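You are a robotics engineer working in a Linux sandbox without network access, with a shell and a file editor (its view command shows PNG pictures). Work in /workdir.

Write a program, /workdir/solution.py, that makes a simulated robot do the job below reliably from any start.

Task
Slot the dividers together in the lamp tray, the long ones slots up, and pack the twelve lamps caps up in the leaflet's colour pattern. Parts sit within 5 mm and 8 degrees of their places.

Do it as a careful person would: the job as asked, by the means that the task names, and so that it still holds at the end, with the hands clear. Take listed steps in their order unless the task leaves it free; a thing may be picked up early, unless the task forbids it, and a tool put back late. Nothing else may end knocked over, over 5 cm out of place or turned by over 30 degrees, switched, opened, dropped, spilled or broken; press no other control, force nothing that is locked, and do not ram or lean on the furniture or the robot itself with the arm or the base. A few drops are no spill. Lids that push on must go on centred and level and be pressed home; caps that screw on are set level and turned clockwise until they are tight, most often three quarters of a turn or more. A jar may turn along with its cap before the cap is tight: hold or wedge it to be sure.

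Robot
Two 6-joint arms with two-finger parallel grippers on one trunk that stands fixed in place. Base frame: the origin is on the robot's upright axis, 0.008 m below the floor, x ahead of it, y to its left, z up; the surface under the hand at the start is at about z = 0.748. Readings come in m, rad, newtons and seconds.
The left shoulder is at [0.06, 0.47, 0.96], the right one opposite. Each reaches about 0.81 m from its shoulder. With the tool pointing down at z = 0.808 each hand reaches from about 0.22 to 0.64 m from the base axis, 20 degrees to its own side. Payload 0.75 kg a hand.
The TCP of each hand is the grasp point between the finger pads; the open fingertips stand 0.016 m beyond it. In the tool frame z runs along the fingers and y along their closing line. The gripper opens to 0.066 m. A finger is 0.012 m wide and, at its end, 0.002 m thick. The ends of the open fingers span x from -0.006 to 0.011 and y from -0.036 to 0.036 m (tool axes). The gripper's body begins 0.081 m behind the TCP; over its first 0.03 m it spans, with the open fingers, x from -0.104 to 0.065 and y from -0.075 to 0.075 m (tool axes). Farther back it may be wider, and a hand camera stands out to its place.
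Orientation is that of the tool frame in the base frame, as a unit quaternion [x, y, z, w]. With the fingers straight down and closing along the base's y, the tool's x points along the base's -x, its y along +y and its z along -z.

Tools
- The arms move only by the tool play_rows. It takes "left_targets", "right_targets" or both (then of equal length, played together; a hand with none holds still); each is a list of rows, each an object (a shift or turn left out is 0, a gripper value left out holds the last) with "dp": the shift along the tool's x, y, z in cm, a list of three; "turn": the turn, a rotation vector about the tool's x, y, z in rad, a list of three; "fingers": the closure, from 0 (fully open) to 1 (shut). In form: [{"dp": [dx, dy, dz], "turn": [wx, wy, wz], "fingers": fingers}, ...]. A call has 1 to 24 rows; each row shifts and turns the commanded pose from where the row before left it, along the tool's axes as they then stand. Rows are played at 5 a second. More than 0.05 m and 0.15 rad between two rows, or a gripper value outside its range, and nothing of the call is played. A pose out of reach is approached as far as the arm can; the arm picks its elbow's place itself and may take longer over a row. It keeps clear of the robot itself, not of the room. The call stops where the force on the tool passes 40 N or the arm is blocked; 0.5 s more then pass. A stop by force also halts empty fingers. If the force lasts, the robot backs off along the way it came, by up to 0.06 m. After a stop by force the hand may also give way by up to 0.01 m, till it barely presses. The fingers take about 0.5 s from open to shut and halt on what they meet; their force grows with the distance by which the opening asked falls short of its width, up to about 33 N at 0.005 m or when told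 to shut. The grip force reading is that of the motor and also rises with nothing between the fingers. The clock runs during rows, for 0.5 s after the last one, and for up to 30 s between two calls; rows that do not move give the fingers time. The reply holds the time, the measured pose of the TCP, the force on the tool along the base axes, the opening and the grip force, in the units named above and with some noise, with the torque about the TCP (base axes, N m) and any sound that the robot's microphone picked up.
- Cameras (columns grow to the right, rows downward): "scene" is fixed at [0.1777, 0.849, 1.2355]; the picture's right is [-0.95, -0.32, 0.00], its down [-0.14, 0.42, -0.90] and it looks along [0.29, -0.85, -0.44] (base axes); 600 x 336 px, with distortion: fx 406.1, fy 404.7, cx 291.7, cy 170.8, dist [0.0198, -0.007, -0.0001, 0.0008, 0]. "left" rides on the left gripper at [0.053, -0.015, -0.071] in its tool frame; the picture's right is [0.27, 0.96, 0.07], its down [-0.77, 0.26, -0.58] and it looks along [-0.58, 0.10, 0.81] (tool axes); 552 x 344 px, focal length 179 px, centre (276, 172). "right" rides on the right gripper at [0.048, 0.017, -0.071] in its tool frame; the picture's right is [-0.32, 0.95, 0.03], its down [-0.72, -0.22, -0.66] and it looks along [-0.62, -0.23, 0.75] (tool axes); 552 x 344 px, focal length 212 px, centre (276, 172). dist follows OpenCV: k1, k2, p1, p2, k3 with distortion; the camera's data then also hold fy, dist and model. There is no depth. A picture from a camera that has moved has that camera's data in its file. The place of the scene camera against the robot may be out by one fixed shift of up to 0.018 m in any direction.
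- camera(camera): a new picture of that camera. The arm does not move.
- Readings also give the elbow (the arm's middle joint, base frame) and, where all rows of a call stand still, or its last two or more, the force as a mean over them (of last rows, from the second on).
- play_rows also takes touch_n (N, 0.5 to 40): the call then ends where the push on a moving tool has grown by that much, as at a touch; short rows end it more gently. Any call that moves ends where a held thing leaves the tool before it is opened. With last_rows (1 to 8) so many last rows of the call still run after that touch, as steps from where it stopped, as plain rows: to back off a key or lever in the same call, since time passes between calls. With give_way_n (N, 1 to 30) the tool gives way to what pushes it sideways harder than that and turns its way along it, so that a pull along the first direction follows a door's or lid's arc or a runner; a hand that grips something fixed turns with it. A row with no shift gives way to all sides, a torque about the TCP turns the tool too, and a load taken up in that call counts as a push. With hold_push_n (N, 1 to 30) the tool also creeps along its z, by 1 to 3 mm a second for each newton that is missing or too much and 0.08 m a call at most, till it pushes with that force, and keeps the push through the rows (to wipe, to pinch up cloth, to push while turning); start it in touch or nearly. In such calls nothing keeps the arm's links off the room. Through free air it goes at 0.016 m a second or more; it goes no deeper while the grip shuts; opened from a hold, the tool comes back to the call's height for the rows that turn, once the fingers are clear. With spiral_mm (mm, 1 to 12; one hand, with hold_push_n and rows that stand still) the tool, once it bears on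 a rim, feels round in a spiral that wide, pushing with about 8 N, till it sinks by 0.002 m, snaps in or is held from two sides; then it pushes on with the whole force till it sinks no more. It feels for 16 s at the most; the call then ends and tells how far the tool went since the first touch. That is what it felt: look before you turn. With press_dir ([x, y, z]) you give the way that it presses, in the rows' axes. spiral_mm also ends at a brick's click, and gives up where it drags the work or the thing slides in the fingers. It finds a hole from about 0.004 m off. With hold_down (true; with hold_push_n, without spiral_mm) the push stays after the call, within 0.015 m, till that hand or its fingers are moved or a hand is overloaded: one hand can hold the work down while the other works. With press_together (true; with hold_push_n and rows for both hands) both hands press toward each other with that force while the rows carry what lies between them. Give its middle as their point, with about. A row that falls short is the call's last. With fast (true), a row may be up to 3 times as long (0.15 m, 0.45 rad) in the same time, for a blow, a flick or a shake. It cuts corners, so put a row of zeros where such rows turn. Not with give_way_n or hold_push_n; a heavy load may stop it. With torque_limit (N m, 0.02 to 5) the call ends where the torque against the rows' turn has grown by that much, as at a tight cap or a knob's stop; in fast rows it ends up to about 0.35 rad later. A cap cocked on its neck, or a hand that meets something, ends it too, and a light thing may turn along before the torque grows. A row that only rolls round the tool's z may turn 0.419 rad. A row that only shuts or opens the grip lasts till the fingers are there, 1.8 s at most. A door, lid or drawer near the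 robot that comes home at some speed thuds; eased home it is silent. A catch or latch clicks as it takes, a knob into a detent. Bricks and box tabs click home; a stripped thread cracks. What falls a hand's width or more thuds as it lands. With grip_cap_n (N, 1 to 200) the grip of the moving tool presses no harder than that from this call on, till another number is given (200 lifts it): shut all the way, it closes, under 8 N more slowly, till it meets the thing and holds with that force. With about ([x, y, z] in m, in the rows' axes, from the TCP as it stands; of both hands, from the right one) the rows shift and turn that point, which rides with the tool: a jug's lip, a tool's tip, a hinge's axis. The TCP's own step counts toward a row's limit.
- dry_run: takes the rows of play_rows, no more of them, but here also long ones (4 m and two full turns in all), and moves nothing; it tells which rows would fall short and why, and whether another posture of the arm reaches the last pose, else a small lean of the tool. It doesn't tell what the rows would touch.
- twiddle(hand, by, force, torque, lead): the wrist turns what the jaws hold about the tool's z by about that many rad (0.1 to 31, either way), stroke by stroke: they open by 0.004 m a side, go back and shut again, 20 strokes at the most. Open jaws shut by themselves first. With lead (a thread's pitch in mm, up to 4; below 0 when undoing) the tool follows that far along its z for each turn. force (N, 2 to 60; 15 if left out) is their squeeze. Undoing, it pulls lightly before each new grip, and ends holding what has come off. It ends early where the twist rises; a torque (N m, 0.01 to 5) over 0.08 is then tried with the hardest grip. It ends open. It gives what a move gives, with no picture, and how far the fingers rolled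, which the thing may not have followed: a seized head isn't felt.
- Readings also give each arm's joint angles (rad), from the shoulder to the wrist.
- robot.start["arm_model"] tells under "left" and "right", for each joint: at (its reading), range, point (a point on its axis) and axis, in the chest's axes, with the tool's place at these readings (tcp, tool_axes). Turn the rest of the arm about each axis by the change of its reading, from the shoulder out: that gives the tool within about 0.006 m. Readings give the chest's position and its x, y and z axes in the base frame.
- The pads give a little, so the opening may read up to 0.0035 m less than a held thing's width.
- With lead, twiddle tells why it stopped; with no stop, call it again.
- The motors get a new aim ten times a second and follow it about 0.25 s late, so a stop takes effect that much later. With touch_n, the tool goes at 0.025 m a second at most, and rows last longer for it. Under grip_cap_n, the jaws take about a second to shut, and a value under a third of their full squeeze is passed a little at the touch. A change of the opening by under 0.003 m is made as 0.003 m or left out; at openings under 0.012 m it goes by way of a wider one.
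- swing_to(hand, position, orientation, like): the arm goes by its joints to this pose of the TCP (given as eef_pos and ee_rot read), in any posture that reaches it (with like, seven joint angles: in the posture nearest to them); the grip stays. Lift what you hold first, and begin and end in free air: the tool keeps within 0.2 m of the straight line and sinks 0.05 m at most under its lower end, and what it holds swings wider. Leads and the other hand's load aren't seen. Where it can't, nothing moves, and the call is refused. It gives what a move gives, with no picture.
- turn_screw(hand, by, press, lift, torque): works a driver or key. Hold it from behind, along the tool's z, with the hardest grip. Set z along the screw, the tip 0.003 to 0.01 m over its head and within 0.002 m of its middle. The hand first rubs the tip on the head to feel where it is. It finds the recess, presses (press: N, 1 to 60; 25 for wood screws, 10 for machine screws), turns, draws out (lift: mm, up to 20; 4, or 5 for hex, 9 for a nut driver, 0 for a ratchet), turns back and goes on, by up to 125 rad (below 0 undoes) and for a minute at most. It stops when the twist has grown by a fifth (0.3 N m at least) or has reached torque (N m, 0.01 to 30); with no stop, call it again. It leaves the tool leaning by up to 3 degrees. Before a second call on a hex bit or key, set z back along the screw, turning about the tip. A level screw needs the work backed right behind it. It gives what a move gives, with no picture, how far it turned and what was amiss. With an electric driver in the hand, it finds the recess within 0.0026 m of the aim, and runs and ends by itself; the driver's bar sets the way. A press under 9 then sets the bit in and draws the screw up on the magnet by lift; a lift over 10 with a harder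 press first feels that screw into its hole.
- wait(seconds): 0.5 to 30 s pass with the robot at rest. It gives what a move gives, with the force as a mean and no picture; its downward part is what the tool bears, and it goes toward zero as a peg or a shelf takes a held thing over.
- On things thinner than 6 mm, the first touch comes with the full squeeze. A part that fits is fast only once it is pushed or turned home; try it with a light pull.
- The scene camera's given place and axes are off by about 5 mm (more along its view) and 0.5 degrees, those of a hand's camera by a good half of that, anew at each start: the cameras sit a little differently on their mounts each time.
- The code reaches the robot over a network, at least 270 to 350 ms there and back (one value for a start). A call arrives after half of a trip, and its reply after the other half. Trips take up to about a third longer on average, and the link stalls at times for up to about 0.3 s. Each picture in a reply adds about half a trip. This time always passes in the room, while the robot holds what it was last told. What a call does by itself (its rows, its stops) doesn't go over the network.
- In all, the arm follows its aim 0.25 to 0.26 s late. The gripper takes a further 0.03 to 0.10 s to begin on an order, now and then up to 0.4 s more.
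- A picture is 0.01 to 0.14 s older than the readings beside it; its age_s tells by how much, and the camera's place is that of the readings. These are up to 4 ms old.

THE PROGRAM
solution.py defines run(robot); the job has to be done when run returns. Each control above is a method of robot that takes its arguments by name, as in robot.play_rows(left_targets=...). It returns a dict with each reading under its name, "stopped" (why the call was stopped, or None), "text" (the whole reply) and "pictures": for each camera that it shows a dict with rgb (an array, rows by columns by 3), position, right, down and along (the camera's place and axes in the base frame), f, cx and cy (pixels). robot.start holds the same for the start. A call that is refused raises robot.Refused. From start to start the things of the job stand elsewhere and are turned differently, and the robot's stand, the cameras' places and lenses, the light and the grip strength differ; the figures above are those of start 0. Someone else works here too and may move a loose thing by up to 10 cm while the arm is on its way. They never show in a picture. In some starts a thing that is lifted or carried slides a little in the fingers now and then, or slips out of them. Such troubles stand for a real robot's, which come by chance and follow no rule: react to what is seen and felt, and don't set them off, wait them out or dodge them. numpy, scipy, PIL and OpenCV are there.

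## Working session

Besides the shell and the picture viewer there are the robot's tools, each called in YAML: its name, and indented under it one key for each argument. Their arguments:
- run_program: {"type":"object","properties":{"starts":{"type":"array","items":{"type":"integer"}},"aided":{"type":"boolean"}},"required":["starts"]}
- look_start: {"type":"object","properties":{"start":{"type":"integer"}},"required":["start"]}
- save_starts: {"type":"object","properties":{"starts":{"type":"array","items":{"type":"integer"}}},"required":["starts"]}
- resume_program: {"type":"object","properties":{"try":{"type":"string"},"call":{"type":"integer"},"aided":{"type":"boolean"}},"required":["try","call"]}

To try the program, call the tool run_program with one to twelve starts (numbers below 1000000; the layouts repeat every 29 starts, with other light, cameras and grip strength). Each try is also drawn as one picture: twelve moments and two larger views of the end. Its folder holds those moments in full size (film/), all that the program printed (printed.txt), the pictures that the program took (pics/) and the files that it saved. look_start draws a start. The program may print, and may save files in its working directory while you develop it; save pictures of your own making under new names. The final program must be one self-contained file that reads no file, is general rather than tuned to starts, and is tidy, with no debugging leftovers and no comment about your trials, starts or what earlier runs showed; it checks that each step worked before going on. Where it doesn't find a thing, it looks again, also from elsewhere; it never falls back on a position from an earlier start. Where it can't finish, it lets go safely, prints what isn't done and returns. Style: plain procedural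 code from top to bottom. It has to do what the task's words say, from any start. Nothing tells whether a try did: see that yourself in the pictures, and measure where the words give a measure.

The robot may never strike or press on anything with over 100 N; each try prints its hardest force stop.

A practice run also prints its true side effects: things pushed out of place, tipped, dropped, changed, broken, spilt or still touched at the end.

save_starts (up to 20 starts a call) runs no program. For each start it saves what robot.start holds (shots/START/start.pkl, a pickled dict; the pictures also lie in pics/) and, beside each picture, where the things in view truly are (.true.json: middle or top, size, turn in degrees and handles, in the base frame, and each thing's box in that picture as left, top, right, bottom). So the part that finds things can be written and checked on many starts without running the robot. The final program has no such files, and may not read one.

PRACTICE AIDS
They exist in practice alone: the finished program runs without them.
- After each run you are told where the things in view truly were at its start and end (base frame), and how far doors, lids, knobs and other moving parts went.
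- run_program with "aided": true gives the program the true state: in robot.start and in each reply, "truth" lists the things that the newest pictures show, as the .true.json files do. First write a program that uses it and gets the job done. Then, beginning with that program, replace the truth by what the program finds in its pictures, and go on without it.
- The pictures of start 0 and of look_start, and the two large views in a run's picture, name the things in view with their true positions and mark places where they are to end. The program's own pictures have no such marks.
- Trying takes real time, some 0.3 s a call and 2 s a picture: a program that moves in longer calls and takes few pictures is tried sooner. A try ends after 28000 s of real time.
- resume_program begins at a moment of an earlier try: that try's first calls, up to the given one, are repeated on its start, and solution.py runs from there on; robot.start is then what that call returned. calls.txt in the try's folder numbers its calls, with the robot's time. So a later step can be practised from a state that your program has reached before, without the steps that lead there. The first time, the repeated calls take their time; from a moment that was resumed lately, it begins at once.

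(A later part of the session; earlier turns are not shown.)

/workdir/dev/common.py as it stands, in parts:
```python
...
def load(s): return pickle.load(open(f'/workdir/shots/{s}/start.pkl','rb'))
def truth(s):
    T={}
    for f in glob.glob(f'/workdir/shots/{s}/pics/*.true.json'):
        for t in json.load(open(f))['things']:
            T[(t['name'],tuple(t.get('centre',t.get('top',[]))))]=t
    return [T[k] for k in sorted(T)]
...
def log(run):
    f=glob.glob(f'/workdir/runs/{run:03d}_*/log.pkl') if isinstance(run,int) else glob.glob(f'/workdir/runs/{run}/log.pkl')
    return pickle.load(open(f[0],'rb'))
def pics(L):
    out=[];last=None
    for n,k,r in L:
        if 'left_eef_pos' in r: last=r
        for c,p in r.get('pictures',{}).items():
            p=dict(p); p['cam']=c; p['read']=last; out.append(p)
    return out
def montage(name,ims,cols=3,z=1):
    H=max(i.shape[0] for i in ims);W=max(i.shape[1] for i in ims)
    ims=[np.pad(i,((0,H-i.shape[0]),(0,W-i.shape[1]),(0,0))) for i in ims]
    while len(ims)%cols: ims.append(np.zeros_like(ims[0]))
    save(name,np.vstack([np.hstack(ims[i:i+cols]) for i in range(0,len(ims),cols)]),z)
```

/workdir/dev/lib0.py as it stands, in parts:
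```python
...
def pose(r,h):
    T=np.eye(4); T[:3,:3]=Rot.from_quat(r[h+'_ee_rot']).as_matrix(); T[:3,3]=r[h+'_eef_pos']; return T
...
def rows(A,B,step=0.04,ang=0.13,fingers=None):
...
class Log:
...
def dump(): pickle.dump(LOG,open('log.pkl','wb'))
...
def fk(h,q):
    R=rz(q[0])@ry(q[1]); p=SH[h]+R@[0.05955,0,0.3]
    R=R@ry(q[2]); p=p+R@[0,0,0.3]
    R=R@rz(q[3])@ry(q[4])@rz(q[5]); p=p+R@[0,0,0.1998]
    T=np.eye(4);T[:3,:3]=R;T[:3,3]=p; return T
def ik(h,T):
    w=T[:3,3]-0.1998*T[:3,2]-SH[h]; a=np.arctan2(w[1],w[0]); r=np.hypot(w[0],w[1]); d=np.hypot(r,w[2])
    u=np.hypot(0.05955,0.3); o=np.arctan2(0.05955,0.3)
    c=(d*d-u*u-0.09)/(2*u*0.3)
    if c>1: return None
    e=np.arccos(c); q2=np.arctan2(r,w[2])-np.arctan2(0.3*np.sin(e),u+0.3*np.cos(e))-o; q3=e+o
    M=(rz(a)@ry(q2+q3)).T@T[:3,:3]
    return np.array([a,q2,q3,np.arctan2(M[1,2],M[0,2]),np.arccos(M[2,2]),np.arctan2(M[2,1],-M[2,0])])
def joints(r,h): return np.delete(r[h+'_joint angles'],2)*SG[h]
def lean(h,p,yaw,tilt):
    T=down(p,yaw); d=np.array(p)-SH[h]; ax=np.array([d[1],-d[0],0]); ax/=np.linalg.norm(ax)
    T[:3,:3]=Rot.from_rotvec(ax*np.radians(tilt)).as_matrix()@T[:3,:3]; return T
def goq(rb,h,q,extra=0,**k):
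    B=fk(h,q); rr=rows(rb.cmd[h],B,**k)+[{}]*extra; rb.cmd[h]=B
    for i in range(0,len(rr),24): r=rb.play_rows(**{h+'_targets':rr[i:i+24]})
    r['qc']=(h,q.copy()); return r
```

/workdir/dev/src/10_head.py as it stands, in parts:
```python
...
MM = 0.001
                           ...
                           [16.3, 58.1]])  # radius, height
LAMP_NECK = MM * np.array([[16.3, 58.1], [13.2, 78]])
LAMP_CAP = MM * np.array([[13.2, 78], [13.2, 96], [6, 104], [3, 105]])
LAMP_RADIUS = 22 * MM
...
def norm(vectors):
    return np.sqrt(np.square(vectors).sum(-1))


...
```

View /workdir/start0/pics/000_scene.png

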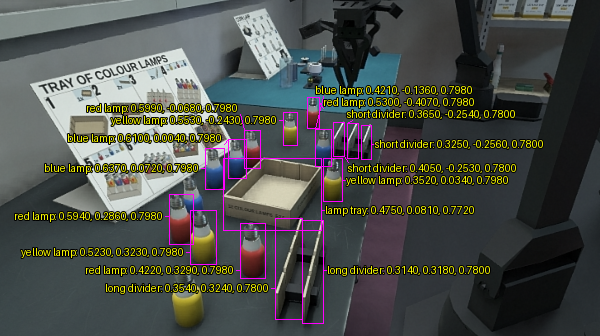

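View /workdir/start0/pics/000_left.png

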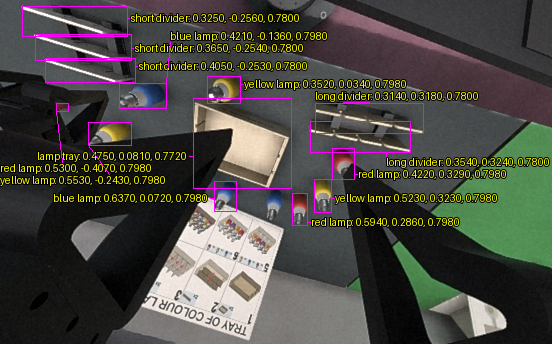

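View /workdir/start0/pics/000_right.png

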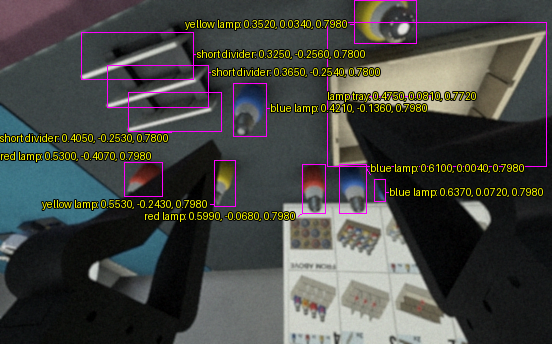

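```bash
cd /workdir; cd dev; python3 -c "
from common import *
for t in truth(0): print(t)
"; ls ../runs/007_start0 ../runs/007_start0/film; cat ../runs/007_start0/calls.txt | head
```

```text
{'name': 'blue lamp', 'centre': [0.421, -0.136, 0.798], 'size': [0.042, 0.042, 0.1], 'yaw': 76.0, 'tilt': 0, 'foot_top_z': [0.748, 0.848], 'box': [119, 83, 166, 108]}
{'name': 'blue lamp', 'centre': [0.61, 0.004, 0.798], 'size': [0.042, 0.042, 0.1], 'yaw': 115.0, 'tilt': 0, 'foot_top_z': [0.748, 0.848]}
{'name': 'blue lamp', 'centre': [0.637, 0.072, 0.798], 'size': [0.042, 0.042, 0.1], 'yaw': 124.0, 'tilt': 0, 'foot_top_z': [0.748, 0.848], 'box': [214, 181, 236, 211]}
{'name': 'lamp tray', 'centre': [0.475, 0.081, 0.772], 'size': [0.211, 0.154, 0.048], 'yaw': -92.0, 'tilt': 0, 'foot_top_z': [0.748, 0.796], 'box': [193, 98, 291, 188]}
{'name': 'long divider', 'centre': [0.314, 0.318, 0.78], 'size': [0.202, 0.004, 0.054], 'yaw': -82.0, 'tilt': 0, 'foot_top_z': [0.753, 0.806], 'box': [315, 103, 423, 133]}
{'name': 'long divider', 'centre': [0.354, 0.324, 0.78], 'size': [0.202, 0.004, 0.054], 'yaw': -82.0, 'tilt': 0, 'foot_top_z': [0.753, 0.806], 'box': [310, 121, 410, 152]}
{'name': 'red lamp', 'centre': [0.422, 0.329, 0.798], 'size': [0.042, 0.042, 0.1], 'yaw': -31.0, 'tilt': 0, 'foot_top_z': [0.748, 0.848], 'box': [332, 148, 354, 179]}
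{'name': 'red lamp', 'centre': [0.53, -0.407, 0.798], 'size': [0.042, 0.042, 0.1], 'yaw': 63.0, 'tilt': 0, 'foot_top_z': [0.748, 0.848], 'box': [56, 103, 68, 111]}
{'name': 'red lamp', 'centre': [0.594, 0.286, 0.798], 'size': [0.042, 0.042, 0.1], 'yaw': 84.0, 'tilt': 0, 'foot_top_z': [0.748, 0.848], 'box': [292, 193, 307, 225]}
{'name': 'red lamp', 'centre': [0.599, -0.068, 0.798], 'size': [0.042, 0.042, 0.1], 'yaw': 136.0, 'tilt': 0, 'foot_top_z': [0.748, 0.848]}
{'name': 'short divider', 'centre': [0.325, -0.256, 0.78], 'size': [0.145, 0.004, 0.054], 'yaw': 92.0, 'tilt': 0, 'foot_top_z': [0.753, 0.806], 'box': [22, 6, 127, 36]}
{'name': 'short divider', 'centre': [0.365, -0.254, 0.78], 'size': [0.145, 0.004, 0.054], 'yaw': 92.0, 'tilt': 0, 'foot_top_z': [0.753, 0.806], 'box': [35, 34, 131, 60]}
{'name': 'short divider', 'centre': [0.405, -0.253, 0.78], 'size': [0.145, 0.004, 0.054], 'yaw': 92.0, 'tilt': 0, 'foot_top_z': [0.753, 0.806], 'box': [45, 58, 135, 82]}
{'name': 'yellow lamp', 'centre': [0.352, 0.034, 0.798], 'size': [0.042, 0.042, 0.1], 'yaw': -160.0, 'tilt': 0, 'foot_top_z': [0.748, 0.848], 'box': [207, 76, 240, 103]}
{'name': 'yellow lamp', 'centre': [0.523, 0.323, 0.798], 'size': [0.042, 0.042, 0.1], 'yaw': -179.0, 'tilt': 0, 'foot_top_z': [0.748, 0.848], 'box': [314, 179, 331, 212]}
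{'name': 'yellow lamp', 'centre': [0.553, -0.243, 0.798], 'size': [0.042, 0.042, 0.1], 'yaw': 14.0, 'tilt': 0, 'foot_top_z': [0.748, 0.848], 'box': [88, 122, 131, 145]}
../runs/007_start0:
calls.txt
film
film.png
log.pkl
pics
printed.txt
solution.py

../runs/007_start0/film:
00_0s.png
01_6s.png
02_16s.png
03_22s.png
04_29s.png
05_42s.png
06_49s.png
07_60s.png
08_66s.png
09_73s.png
10_84s.png
11_85s.png
1 2.9 s play_rows
2 5.6 s play_rows
3 6.8 s play_rows
4 7.2 s camera
5 8.6 s play_rows
6 8.9 s camera
7 10.6 s play_rows
8 10.9 s camera
9 12.4 s play_rows
10 12.7 s camera
```

```bash
cd /workdir; python3 - <<'E'
import re
p='dev/src/10_head.py'; s=open(p).read()
s=s.replace("LAMP_NECK = MM * np.array([[16.3, 58.1], [13.2, 78]])","LAMP_NECK = MM * np.array([[16.7, 58.1], [13.3, 78]])").replace("[[13.2, 78], [13.2, 96], [6, 104], [3, 105]]","[[13, 78], [13, 95.5], [6, 104], [2.6, 104.8]]")
open(p,'w').write(s)
E
cat dev/lib0.py > solution.py; cat >> solution.py <<'E'
def run(robot):
    np.set_printoptions(suppress=True,linewidth=200,precision=1)
    rb=Log(robot); h='left'
    try:
        T=lean(h,[0.47,0.08,0.93],0,15); q=ik(h,T); print(q*1000)
        r=rb.swing_to(hand=h,position=T[:3,3].tolist(),orientation=Rot.from_matrix(T[:3,:3]).as_quat().tolist(),like=rb.last['left_joint angles']); print(r['text'])
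        print('swing',r['time'],(joints(r,h)-q)*1e3, r['wall']); rb.cmd[h]=T
        r=goq(rb,h,q); print('still',r['time'],(joints(r,h)-q)*1e3)
        for d in list(range(4,41,4))+[42,44,46,48,49,50,51,52]+list(range(48,-30,-4))+[-30,-32,-34,-35,-36,-37]:
            r=goq(rb,h,q+d*1e-3*np.array([1,1,-1,1,1,1])); print(d,'%.1f'%r['time'],(ik(h,pose(r,h))-q)*1e3*[1,1,-1,1,1,1],np.array(r['left_contact_force']))
        r=rb.swing_to(hand=h,position=T[:3,3].tolist(),orientation=Rot.from_matrix(T[:3,:3]).as_quat().tolist(),like=rb.last['left_joint angles'])
        print('swing',r['time'],(joints(r,h)-q)*1e3, r['wall']); rb.cmd[h]=T
        for b in (0.5,0.45,0.4,0.35,0.3,0.25):
            q2=q.copy(); q2[2]=b; q2[1]=1.0
            r=rb.dry_run(left_targets=rows(T,fk(h,q2))); print(b,r['text'][:300])
        print({k:v for k,v in r.items() if k!='text'})
    finally: dump()
E
```

```text
(no output)
```

run_program:
  starts: [0]
  aided: true

```text
start 0: the program ran to its end; ended at 53 s after 53 calls; force stops 0; side effects: none; picture: runs/008_start0/film.png
truly, at the start (base frame, m): lamp tray middle [0.475, 0.081, 0.772], turned -92.0 degrees; long divider middle [0.314, 0.318, 0.78], turned -82.0 degrees; long divider middle [0.354, 0.324, 0.78], turned -82.0 degrees; short divider middle [0.325, -0.256, 0.78], turned 92.0 degrees; short divider middle [0.365, -0.254, 0.78], turned 92.0 degrees; short divider middle [0.405, -0.253, 0.78], turned 92.0 degrees; red lamp middle [0.422, 0.329, 0.798], turned -31.0 degrees; yellow lamp middle [0.523, 0.323, 0.798], turned -179.0 degrees; blue lamp middle [0.637, 0.072, 0.798], turned 124.0 degrees; red lamp middle [0.53, -0.407, 0.798], turned 63.0 degrees; yellow lamp middle [0.352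, 0.034, 0.798], turned -160.0 degrees; blue lamp middle [0.61, 0.004, 0.798], turned 115.0 degrees; red lamp middle [0.594, 0.286, 0.798], turned 84.0 degrees; yellow lamp middle [0.553, -0.243, 0.798], turned 14.0 degrees; blue lamp middle [0.421, -0.136, 0.798], turned 76.0 degrees; red lamp middle [0.599, -0.068, 0.798], turned 136.0 degrees
truly, at the end (base frame, m): lamp tray middle [0.475, 0.081, 0.772], turned -92.0 degrees; long divider middle [0.314, 0.318, 0.78], turned -82.0 degrees; long divider middle [0.354, 0.324, 0.78], turned -82.0 degrees; short divider middle [0.325, -0.256, 0.78], turned 92.0 degrees; short divider middle [0.365, -0.254, 0.78], turned 92.0 degrees; short divider middle [0.405, -0.253, 0.78], turned 92.0 degrees; red lamp middle [0.422, 0.329, 0.798], turned -31.0 degrees; yellow lamp middle [0.523, 0.323, 0.798], turned -179.0 degrees; blue lamp middle [0.637, 0.072, 0.798], turned 124.0 degrees; red lamp middle [0.53, -0.407, 0.798], turned 63.0 degrees; yellow lamp middle [0.352, 0.034, 0.798], turned -160.0 degrees; blue lamp middle [0.61, 0.004, 0.798], turned 115.0 degrees; red lamp middle [0.594, 0.286, 0.798], turned 84.0 degrees; yellow lamp middle [0.553, -0.243, 0.798], turned 14.0 degrees; blue lamp middle [0.421, -0.136, 0.798], turned 76.0 degrees; red lamp middle [0.599, -0.068, 0.798], turned 136.0 degrees
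5 every row is in reach
0.4 every row is in reach
0.35 every row is in reach
0.3 every row is in reach
0.25 every row is in reach
{'stopped': None, 'every row is in reach': '', 'truth': [{'name': 'lamp tray', 'centre': [0.475, 0.081, 0.772], 'size': [0.211, 0.154, 0.048], 'yaw': -92.0, 'tilt': 0, 'foot_top_z': [0.748, 0.796]}, {'name': 'long divider', 'centre': [0.314, 0.318, 0.78], 'size': [0.202, 0.004, 0.054], 'yaw': -82.0, 'tilt': 0, 'foot_top_z': [0.753, 0.806]}, {'name': 'long divider', 'centre': [0.354, 0.324, 0.78], 'size': [0.202, 0.004, 0.054], 'yaw': -82.0, 'tilt': 0, 'foot_top_z': [0.753, 0.806]}, {'name': 'short divider', 'centre': [0.325, -0.256, 0.78], 'size': [0.145, 0.004, 0.054], 'yaw': 92.0, 'tilt': 0, 'foot_top_z': [0.753, 0.806]}, {'name': 'short divider', 'centre': [0.365, -0.254, 0.78], 'size': [0.145, 0.004, 0.054], 'yaw': 92.0, 'tilt': 0, 'foot_top_z': [0.753, 0.806]}, {'name': 'short divider', 'centre': [0.405, -0.253, 0.78], 'size': [0.145, 0.004, 0.054], 'yaw': 92.0, 'tilt': 0, 'foot_top_z': [0.753, 0.806]}, {'name': 'red lamp', 'centre': [0.422, 0.329, 0.798], 'size': [0.042, 0.042, 0.1], 'yaw': -31.0, 'tilt': 0, 'foot_top_z': [0.748, 0.848]}, {'name': 'yellow lamp', 'centre': [0.523, 0.323, 0.798], 'size': [0.042, 0.042, 0.1], 'yaw': -179.0, 'tilt': 0, 'foot_top_z': [0.748, 0.848]}, {'name': 'blue lamp', 'centre': [0.637, 0.072, 0.798], 'size': [0.042, 0.042, 0.1], 'yaw': 124.0, 'tilt': 0, 'foot_top_z': [0.748, 0.848]}, {'name': 'red lamp', 'centre': [0.53, -0.407, 0.798], 'size': [0.042, 0.042, 0.1], 'yaw': 63.0, 'tilt': 0, 'foot_top_z': [0.748, 0.848]}, {'name': 'yellow lamp', 'centre': [0.352, 0.034, 0.798], 'size': [0.042, 0.042, 0.1], 'yaw': -160.0, 'tilt': 0, 'foot_top_z': [0.748, 0.848]}, {'name': 'blue lamp', 'centre': [0.61, 0.004,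 0.798], 'size': [0.042, 0.042, 0.1], 'yaw': 115.0, 'tilt': 0, 'foot_top_z': [0.748, 0.848]}, {'name': 'red lamp', 'centre': [0.594, 0.286, 0.798], 'size': [0.042, 0.042, 0.1], 'yaw': 84.0, 'tilt': 0, 'foot_top_z': [0.748, 0.848]}, {'name': 'yellow lamp', 'centre': [0.553, -0.243, 0.798], 'size': [0.042, 0.042, 0.1], 'yaw': 14.0, 'tilt': 0, 'foot_top_z': [0.748, 0.848]}, {'name': 'blue lamp', 'centre': [0.421, -0.136, 0.798], 'size': [0.042, 0.042, 0.1], 'yaw': 76.0, 'tilt': 0, 'foot_top_z': [0.748, 0.848]}, {'name': 'red lamp', 'centre': [0.599, -0.068, 0.798], 'size': [0.042, 0.042, 0.1], 'yaw': 136.0, 'tilt': 0, 'foot_top_z': [0.748, 0.848]}], 'pictures': {}, 'wall': 0.18668222427368164}
```

```bash
cd /workdir; head -n 70 runs/008_start0/printed.txt | cut -c1-160
```

```text
[-760.4  599.9 1141.8    0.  1138.1 -760.4]
time: 1.5
left_eef_pos: [0.465, 0.0821, 0.9224]
left_ee_rot: [-0.002, 0.993, -0.08, 0.086]
left_contact_force: [-14.5, 12.8, -1.8]
left_ft_torque: [0.16, 0.29, 0.09]
left_opening: 0.0659
left_finger_force: 0.0
left_joint angles: [0.764, 0.606, 0.0, 1.155, -0.003, 1.147, 0.768]
left_elbow: [0.218, 0.3179, 1.1729]
right_eef_pos: [0.3477, -0.0626, 0.9928]
right_ee_rot: [-0.001, 1.0, -0.004, -0.005]
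right_contact_force: [-1.0, -0.7, -0.6]
right_ft_torque: [0.0, -0.1, 0.01]
right_opening: 0.0659
right_finger_force: 0.0
right_joint angles: [0.955, 0.524, 0.0, 1.038, 0.003, 1.593, 0.953]
right_elbow: [0.177, -0.305, 1.1899]
chest position: [-0.0, -0.0, 0.9601]
chest axes: [[1.0, 0.0, 0.0], [0.0, 1.0, 0.0], [0.0, 0.0, 1.0]]
swing 1.5 [-3.6  6.1 13.2  3.   8.9 -7.6] 0.6933193206787109
still 2.6 [-3.6  7.1 12.2  3.   6.9 -7.6]
4 3.6 [  1.3   6.9 -12.    2.3  -1.    0.6] [-1.2  1.2  2.9]
8 4.7 [ 4.4 12.  -8.4  5.   3.1  0.9] [-16.   15.   -3.9]
12 5.7 [10.2 16.6 -2.5  3.4 10.   9.2] [-16.   14.8  -2.8]
16 6.8 [13.3 25.3  6.  15.1 12.1  8.7] [-16.3  13.8  -2.5]
20 8.0 [18.8 31.4 15.5 16.  21.2 22.1] [-16.3  14.   -2.3]
24 9.0 [21.  31.8 16.3 22.7 22.6 26.4] [-7.9  4.9  0.4]
28 10.1 [26.9 33.2 13.4 24.5 20.8 31.6] [-15.7  13.6  -2.8]
32 11.1 [30.6 37.8 20.1 25.4 26.9 35.2] [-8.   5.9  0.2]
36 12.2 [32.2 44.5 27.  35.8 36.3 37.9] [-16.4  14.4  -3.3]
40 13.2 [38.3 45.4 28.3 36.3 37.9 41.9] [-8.5  6.5 -0.2]
42 14.3 [40.5 48.3 29.8 39.  39.2 43.3] [-15.5  13.4  -2.9]
44 15.3 [42.3 50.4 31.8 39.  41.9 43.2] [-15.2  12.4  -2. ]
46 16.4 [43.6 54.9 36.5 47.6 44.2 46.1] [-16.6  14.3  -1.8]
48 17.4 [45.8 55.6 37.7 47.3 44.7 46.3] [-8.3  7.2  0.6]
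49 18.5 [45.  55.2 37.6 50.9 50.5 44.7] [-16.7  13.9  -3.5]
50 19.5 [45.9 55.1 37.4 50.7 50.3 45.6] [-17.2  14.1  -2.7]
51 20.6 [47.4 56.5 38.2 49.  51.1 47.6] [-14.7  11.3  -0.7]
52 21.6 [48.6 56.4 38.  48.8 51.  48.9] [-12.8  10.    0.7]
48 22.7 [49.2 57.6 39.3 50.1 49.5 49.1] [-16.1  14.9  -2.5]
44 23.8 [47.8 59.2 41.5 47.3 44.8 44.4] [ 0.8 -0.7  3. ]
40 24.8 [41.1 58.4 40.5 47.  43.6 39.7] [-2.7  3.6  0.9]
36 25.9 [37.2 59.2 41.2 46.4 42.4 33.9] [-0.1 -0.1  2.7]
32 26.9 [35.5 58.6 37.5 31.5 34.5 34.3] [ 9.8 -7.1  3.2]
28 28.0 [29.5 58.5 35.9 32.6 33.2 30. ] [ 9.2 -6.6  2.5]
24 29.0 [27.6 57.7 27.3 24.2 25.9 28.4] [ 12.6 -10.5   2.1]
20 30.1 [21.6 57.4 24.3 25.6 23.4 21.8] [ 13.7 -12.2   2. ]
16 31.1 [20.2 58.1 25.4 17.  27.  21.1] [ 9.9 -8.2 -0.9]
12 32.2 [14.8 55.9 12.5 17.  17.9 13.5] [ 17.4 -15.7  -1.2]
8 33.2 [11.5 55.7  7.6 10.3 12.1 10.3] [ 17.6 -16.2  -0.8]
4 34.3 [ 7.  56.1  8.9  6.6 11.7  7. ] [ 18.8 -17.3   0.1]
0 35.4 [ 0.5 53.7  6.2  5.1  8.8 -1.1] [ 18.  -15.3  -1.6]
-4 36.4 [-0.6 47.4  0.  -2.5  4.8  0.2] [ 17.5 -15.   -1. ]
-8 37.7 [-3.3 43.4 -5.1 -9.5 -0.6 -2.3] [ 18.3 -16.2  -0.4]
-12 38.7 [ -8.5  41.7  -7.5 -10.9  -4.1 -11. ] [10.1 -9.2 -2.9]
-16 39.8 [-13.2  36.  -10.6 -13.   -7.1 -15. ] [ 18.  -16.8  -1.3]
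-20 40.8 [-16.1  29.1 -19.4 -15.4 -11.9 -17.1] [ 17.7 -17.6  -0.6]
-24 41.9 [-19.4  29.6 -18.4 -20.9 -11.3 -18.6] [ 12.9 -11.4  -1.3]
-28 43.0 [-22.   20.1 -27.7 -29.4 -22.7 -20.3] [ 17.7 -16.4  -0.3]
-30 44.0 [-27.1  21.  -27.3 -28.4 -23.2 -23.7] [ 14.  -12.5  -1.6]
-32 45.0 [-29.1  21.3 -26.1 -29.4 -21.  -25.3] [ 9.  -8.5 -3.6]
-34 46.1 [-31.1  19.8 -26.8 -33.3 -21.6 -28.1] [ 14.1 -11.7  -2.6]
-35 47.2 [-32.6  18.4 -29.  -34.5 -24.  -29.2] [ 9.3 -7.5 -3.6]
-36 48.2 [-32.7  18.2 -29.5 -34.4 -24.2 -29.3] [ 9.9 -8.7 -4. ]
-37 49.3 [-34.8  20.4 -26.8 -35.5 -22.4 -31.1] [ 9.4 -8.9 -4.2]
swing 50.4 [-2.6 21.1 17.2 -7.  -7.1 -2.6] 0.5698246955871582
0.5 every row is in reach
0.45 every row is in reach
0.4 every row is in reach
```

```bash
cd /workdir; cat dev/lib0.py > solution.py; cat >> solution.py <<'E'
def run(robot):
    np.set_printoptions(suppress=True,linewidth=200,precision=0)
    rb=Log(robot); out=open('out.txt','w')
    try:
      for h,s in (('left',1),('right',-1)):
        T=lean(h,[0.3,s*0.4,1.0],0,0)
        r=rb.swing_to(hand=h,position=T[:3,3].tolist(),orientation=Rot.from_matrix(T[:3,:3]).as_quat().tolist(),like=rb.last[h+'_joint angles']); rb.cmd[h]=T
        for rad,tilt in ((0.27,0),(0.4,0),(0.52,0),(0.64,30),(0.27,0)):
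            for z in (1.02,0.95,1.0):
                T=lean(h,[0.06+rad*.7,s*(0.47-rad*.714),z],0,tilt); q=ik(h,T); r=goq(rb,h,q,2,step=.04 if z==1.02 else .015)
                if z!=1.02: print(h,rad,z,(q-joints(r,h))*1e3,file=out)
    finally: dump(); out.close()
E
```

```text
(no output)
```

run_program:
  starts: [1,2]
  aided: true

```text
start 1: the program ran to its end; ended at 69 s after 32 calls; force stops 0; side effects: none; picture: runs/009_start1/film.png
truly, at the start (base frame, m): lamp tray middle [0.505, 0.016, 0.762], turned -58.0 degrees; long divider middle [0.311, 0.344, 0.771], turned -76.0 degrees; long divider middle [0.354, 0.355, 0.771], turned -76.0 degrees; short divider middle [0.323, -0.304, 0.771], turned 97.0 degrees; short divider middle [0.368, -0.299, 0.771], turned 97.0 degrees; short divider middle [0.413, -0.294, 0.771], turned 97.0 degrees; red lamp middle [0.493, -0.243, 0.792], turned -64.0 degrees; yellow lamp middle [0.694, 0.268, 0.792], turned -176.0 degrees; blue lamp middle [0.317, -0.058, 0.792], turned 68.0 degrees; red lamp middle [0.749, 0.369, 0.792], turned -160.0 degrees; yellow lamp middle [0.576, 0.227, 0.792], turned 69.0 degrees; blue lamp middle [0.542, -0.322, 0.792], turned 165.0 degrees; red lamp middle [0.562, 0.52, 0.792], turned 149.0 degrees; yellow lamp middle [0.506, -0.177, 0.792], turned -86.0 degrees; blue lamp middle [0.444, 0.385, 0.792], turned 12.0 degrees; red lamp middle [0.315, 0.141, 0.792], turned 111.0 degrees
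truly, at the end (base frame, m): lamp tray middle [0.505, 0.016, 0.762], turned -58.0 degrees; long divider middle [0.311, 0.344, 0.771], turned -76.0 degrees; long divider middle [0.354, 0.355, 0.771], turned -76.0 degrees; short divider middle [0.323, -0.304, 0.771], turned 97.0 degrees; short divider middle [0.368, -0.299, 0.771], turned 97.0 degrees; short divider middle [0.413, -0.294, 0.771], turned 97.0 degrees; red lamp middle [0.493, -0.243, 0.792], turned -64.0 degrees; yellow lamp middle [0.694, 0.268, 0.792], turned -176.0 degrees; blue lamp middle [0.317, -0.058, 0.792], turned 68.0 degrees; red lamp middle [0.749, 0.369, 0.792], turned -160.0 degrees; yellow lamp middle [0.576, 0.227, 0.792], turned 69.0 degrees; blue lamp middle [0.542, -0.322, 0.792], turned 165.0 degrees; red lamp middle [0.562, 0.52, 0.792], turned 149.0 degrees; yellow lamp middle [0.506, -0.177, 0.792], turned -86.0 degrees; blue lamp middle [0.444, 0.385, 0.792], turned 12.0 degrees; red lamp middle [0.315, 0.141, 0.792], turned 111.0 degrees

start 2: the program ran to its end; ended at 71 s after 32 calls; force stops 0; side effects: none; picture: runs/009_start2/film.png
truly, at the start (base frame, m): lamp tray middle [0.462, 0.041, 0.764], turned 169.0 degrees; long divider middle [0.311, 0.307, 0.772], turned -106.0 degrees; long divider middle [0.35, 0.296, 0.772], turned -106.0 degrees; short divider middle [0.285, -0.243, 0.772], turned 134.0 degrees; short divider middle [0.314, -0.215, 0.772], turned 134.0 degrees; short divider middle [0.343, -0.187, 0.772], turned 134.0 degrees; red lamp middle [0.256, -0.387, 0.79], turned -177.0 degrees; blue lamp middle [0.41, 0.459, 0.79], turned 98.0 degrees; yellow lamp middle [0.499, 0.242, 0.79], turned 25.0 degrees; red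 lamp middle [0.58, 0.233, 0.79], turned 77.0 degrees; blue lamp middle [0.387, -0.065, 0.79], turned 162.0 degrees; yellow lamp middle [0.56, 0.326, 0.79], turned 20.0 degrees; red lamp middle [0.294, -0.079, 0.79], turned -153.0 degrees; blue lamp middle [0.312, 0.143, 0.79], turned 141.0 degrees; yellow lamp middle [0.462, -0.476, 0.79], turned -66.0 degrees; red lamp middle [0.599, -0.357, 0.79], turned 159.0 degrees
truly, at the end (base frame, m): lamp tray middle [0.462, 0.041, 0.764], turned 169.0 degrees; long divider middle [0.311, 0.307, 0.772], turned -106.0 degrees; long divider middle [0.35, 0.296, 0.772], turned -106.0 degrees; short divider middle [0.285, -0.243, 0.772], turned 134.0 degrees; short divider middle [0.314, -0.215, 0.772], turned 134.0 degrees; short divider middle [0.343, -0.187, 0.772], turned 134.0 degrees; red lamp middle [0.256, -0.387, 0.79], turned -177.0 degrees; blue lamp middle [0.41, 0.459, 0.79], turned 98.0 degrees; yellow lamp middle [0.499, 0.242, 0.79], turned 25.0 degrees; red lamp middle [0.58, 0.233, 0.79], turned 77.0 degrees; blue lamp middle [0.387, -0.065, 0.79], turned 162.0 degrees; yellow lamp middle [0.56, 0.326, 0.79], turned 20.0 degrees; red lamp middle [0.294, -0.079, 0.79], turned -153.0 degrees; blue lamp middle [0.312, 0.143, 0.79], turned 141.0 degrees; yellow lamp middle [0.462, -0.476, 0.79], turned -66.0 degrees; red lamp middle [0.599, -0.357, 0.79], turned 159.0 degrees
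```

```bash
cd /workdir; paste runs/009*/out.txt runs/010*/out.txt
```

```text
paste: 'runs/010*/out.txt': No such file or directory
```

```bash
cd /workdir; paste runs/009*/out.txt
```

```text
left 0.27 0.95 [-6.  2.  1.  0. -4. -4.]	left 0.27 0.95 [-6. -3.  8.  2. -4. -4.]
left 0.27 1.0 [ -4. -27. -14.   0.   8.  -3.]	left 0.27 1.0 [ -4. -21. -12.   2.   3.  -4.]
left 0.4 0.95 [ 1.  1.  1.  0. -7.  1.]	left 0.4 0.95 [-3. -1. -3.  2.  2. -3.]
left 0.4 1.0 [  1. -38. -11.   0.   3.   1.]	left 0.4 1.0 [ -1. -32. -19.   2.   9.  -1.]
left 0.52 0.95 [  1. -18.   3.   0.  -5.   3.]	left 0.52 0.95 [-4. -8.  0.  2.  1. -4.]
left 0.52 1.0 [  1. -14. -12.   0.   7.   1.]	left 0.52 1.0 [ -3.  -8. -25.   2.  11.  -3.]
left 0.64 0.95 [  1. -18.   4.   2. -11.  -1.]	left 0.64 0.95 [ -1. -14.   1.  -2.  -9.   3.]
left 0.64 1.0 [ -1. -16. -11.   2.  -3.   1.]	left 0.64 1.0 [ -1. -18. -11.  -2.  -3.   3.]
left 0.27 0.95 [ -3.   0.   6.   0. -11.   1.]	left 0.27 0.95 [-10.   0.   8.   3. -11. -10.]
left 0.27 1.0 [ -3. -30. -11.   0.   1.   1.]	left 0.27 1.0 [-10. -27. -12.   3.   5. -10.]
right 0.27 0.95 [-1.  2. -3. -2.  1. -1.]	right 0.27 0.95 [ 1.  2.  1.  0. -8.  4.]
right 0.27 1.0 [  1. -23. -14.  -2.   6.  -1.]	right 0.27 1.0 [  1. -27. -12.   0.   3.   4.]
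right 0.4 0.95 [-4. -1. -3. -2. -2. -3.]	right 0.4 0.95 [-1. -6.  8.  0. -9.  1.]
right 0.4 1.0 [ -3. -38. -14.  -2.   7.  -3.]	right 0.4 1.0 [ -1. -35. -16.   0.   2.   1.]
right 0.52 0.95 [ -3. -34.  -2.  -2.  -1.  -4.]	right 0.52 0.95 [ -1. -18.  14.   0. -12.   1.]
right 0.52 1.0 [ -3. -31. -19.  -2.  11.  -3.]	right 0.52 1.0 [ -1. -17.  -0.   0.  -3.   1.]
right 0.64 0.95 [ -1. -32.   9.   0. -14.   1.]	right 0.64 0.95 [  1. -18.   9.   0.  -9.   3.]
right 0.64 1.0 [ -1. -32.   1.   2.  -6.  -1.]	right 0.64 1.0 [  1. -19. -16.   0.   4.   3.]
right 0.27 0.95 [ 3.  0. -3.  0. -1.  6.]	right 0.27 0.95 [ 1.  0. -3.  0.  1.  1.]
right 0.27 1.0 [  1. -27. -12.   0.   5.   3.]	right 0.27 1.0 [  1. -23. -12.   0.   5.   1.]
```

```bash
cd /workdir; df -h . | tail -1; du -sh runs; ls runs/006_start0/pics | head -8; cd dev; python3 -c "
from common import *
P=pics(log(5)); print(len(P))
montage('a.png',[p['rgb'] for p in P[3:15]],3,0.9)
"
```

```text
/dev/vda        252G  1.8G   80G   3% /
161M	runs
000_left.json
000_left.png
000_right.json
000_right.png
000_scene.json
000_scene.png
048_left.json
048_left.png
17
```

View /workdir/view/a.png

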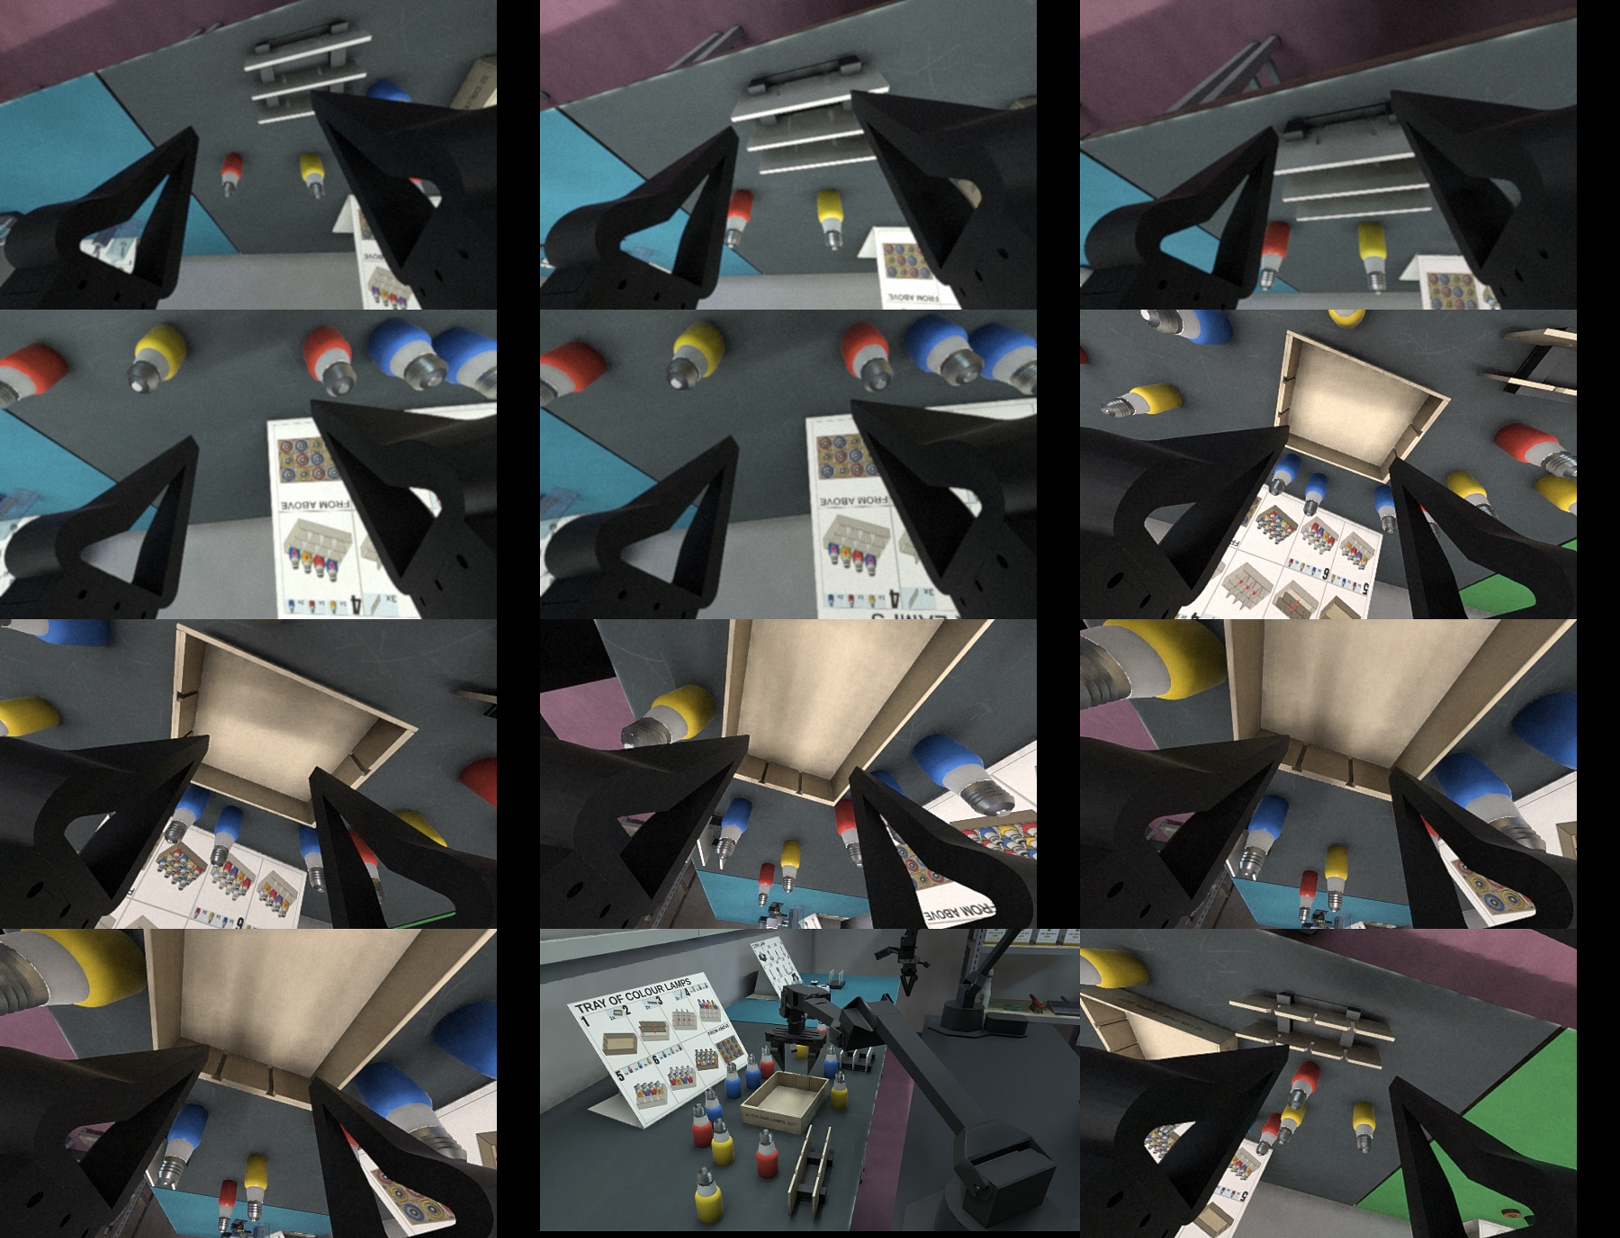

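```bash
cd /workdir/dev; cat > leaf.py <<'E'
from common import *
from scipy.optimize import least_squares
np.set_printoptions(suppress=True,precision=3,linewidth=200)
out={};ims=[]
for s in range(29):
    S=load(s); p=S['pictures']['scene']; z0=min(t['foot_top_z'][0] for t in truth(s)); sc=max(t['size'][0] for t in truth(s))/.221
    rgb=p['rgb']; g=rgb.min(2); m=np.uint8(g>0.72*np.percentile(g,98.5))
    m=cv2.morphologyEx(m,cv2.MORPH_CLOSE,np.ones((3,3)))
    c=max(cv2.findContours(m,cv2.RETR_EXTERNAL,cv2.CHAIN_APPROX_NONE)[0],key=cv2.contourArea)[:,0].astype(float)
    K=np.array([[p['f'],0,p['cx']-.5],[0,p.get('fy',p['f']),p['cy']-.5],[0,0,1]]); R=np.array([p['right'],p['down'],p['along']]); o=np.array(p['position'])
    c=c[(c>1).all(1)&(c<[rgb.shape[1]-2,rgb.shape[0]-2]).all(1)]
    u=cv2.undistortPoints(c[:,None],K,np.array(p.get('dist',[0.]*5)))[:,0]
    def quad(v):
        x,y,a,W,H,t=v; e=np.array([np.sin(a),-np.cos(a),0]); f=np.array([np.cos(a)*np.cos(t),np.sin(a)*np.cos(t),np.sin(t)])
        P=np.array([x,y,z0])+np.array([-W/2*e,W/2*e,W/2*e+H*f,-W/2*e+H*f]); Q=(P-o)@R.T; return Q[:,:2]/Q[:,2:]
    def res(v):
        q=quad(v); d=[]
        for a,b in zip(q,np.roll(q,-1,0)):
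            t=np.clip((u-a)@(b-a)/((b-a)@(b-a)),0,1); d.append(np.linalg.norm(u-a-t[:,None]*(b-a),axis=1))
        return np.r_[np.min(d,0)*p['f'],(v[3:]-[.42,.3,1.0])*[20,20,5]]
    best=None
    for y in(-.2,0,.2):
        v=np.array([.7,y,0,.42,.3,1.0])
        for fs in(20,4,1): r=least_squares(res,v,loss='cauchy',f_scale=fs); v=r.x
        if best is None or r.cost<best.cost: best=r
    print(s,best.x,'scale %.3f inl %.2f'%(sc,(best.fun[:-3]<1.2).mean())); out[s]=best.x
    im=rgb.copy(); cv2.polylines(im,[np.int32(quad(best.x)*p['f']+K[:2,2])],True,(255,0,0),2); ims.append(im)
pickle.dump(out,open('leaf.pkl','wb')); montage('a.png',ims,6,.45)
E
python3 leaf.py
```

```text
0 [ 0.746  0.047 -0.121  0.459  0.322  1.061] scale 0.955 inl 0.83
1 [ 0.696 -0.084  0.202  0.429  0.304  1.045] scale 1.072 inl 0.77
2 [ 0.667 -0.064 -0.406  0.419  0.298  1.05 ] scale 0.955 inl 1.00
3 [0.727 0.067 0.058 0.414 0.298 1.052] scale 1.009 inl 1.00
4 [ 0.695 -0.125 -0.111  0.402  0.295  1.053] scale 0.946 inl 0.70
5 [0.739 0.103 0.022 0.449 0.316 1.052] scale 0.946 inl 0.74
6 [0.737 0.136 0.108 0.496 0.3   1.076] scale 1.072 inl 0.45
7 [ 0.696 -0.15  -0.184  0.436  0.315  1.064] scale 0.950 inl 0.99
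8 [0.654 0.047 0.027 0.436 0.306 1.044] scale 0.937 inl 0.93
9 [ 0.706 -0.198 -0.248  0.452  0.317  1.047] scale 0.941 inl 0.69
10 [ 0.726 -0.853 -0.005  1.951  0.287  1.146] scale 1.023 inl 0.27
11 [ 1.144 -2.137  0.21   4.474  4.573 -0.192] scale 0.946 inl 0.17
12 [ 0.683 -0.009  0.168  0.435  0.306  1.043] scale 0.923 inl 0.98
13 [ 0.654 -0.082  0.681  0.295  0.63   0.351] scale 1.054 inl 0.30
14 [0.75  0.176 0.081 0.46  0.323 1.049] scale 0.955 inl 0.79
15 [ 0.75  -0.313 -0.28   0.448  0.304  1.065] scale 1.041 inl 0.74
16 [0.684 0.104 0.064 0.443 0.312 1.048] scale 1.014 inl 0.89
17 [0.665 0.12  0.214 0.443 0.32  1.049] scale 0.937 inl 0.94
18 [ 0.7   -0.074 -0.034  0.47   0.33   1.046] scale 1.005 inl 1.00
19 [ 0.758  0.224 -0.164  0.579  0.314  1.053] scale 1.023 inl 0.51
20 [ 0.753 -0.725  0.017  1.823  0.293  1.151] scale 1.081 inl 0.26
21 [ 0.812 -0.341  0.187  1.318  0.371  1.052] scale 1.036 inl 0.35
22 [ 0.759 -0.079 -0.255  0.445  0.318  1.051] scale 1.077 inl 0.88
23 [ 0.68   0.027 -0.037  0.465  0.329  1.052] scale 1.032 inl 0.85
24 [ 1.197 -0.117  0.206  0.659  0.675  0.239] scale 0.986 inl 0.48
25 [ 1.115 -0.283  0.011  0.475  0.438  2.181] scale 0.941 inl 0.62
26 [ 0.757  0.118 -0.051  0.398  0.287  1.054] scale 0.977 inl 0.73
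27 [ 0.731 -0.169 -0.143  0.407  0.29   1.054] scale 0.973 inl 1.00
28 [0.654 0.165 0.247 0.421 0.296 1.043] scale 0.968 inl 0.89
```

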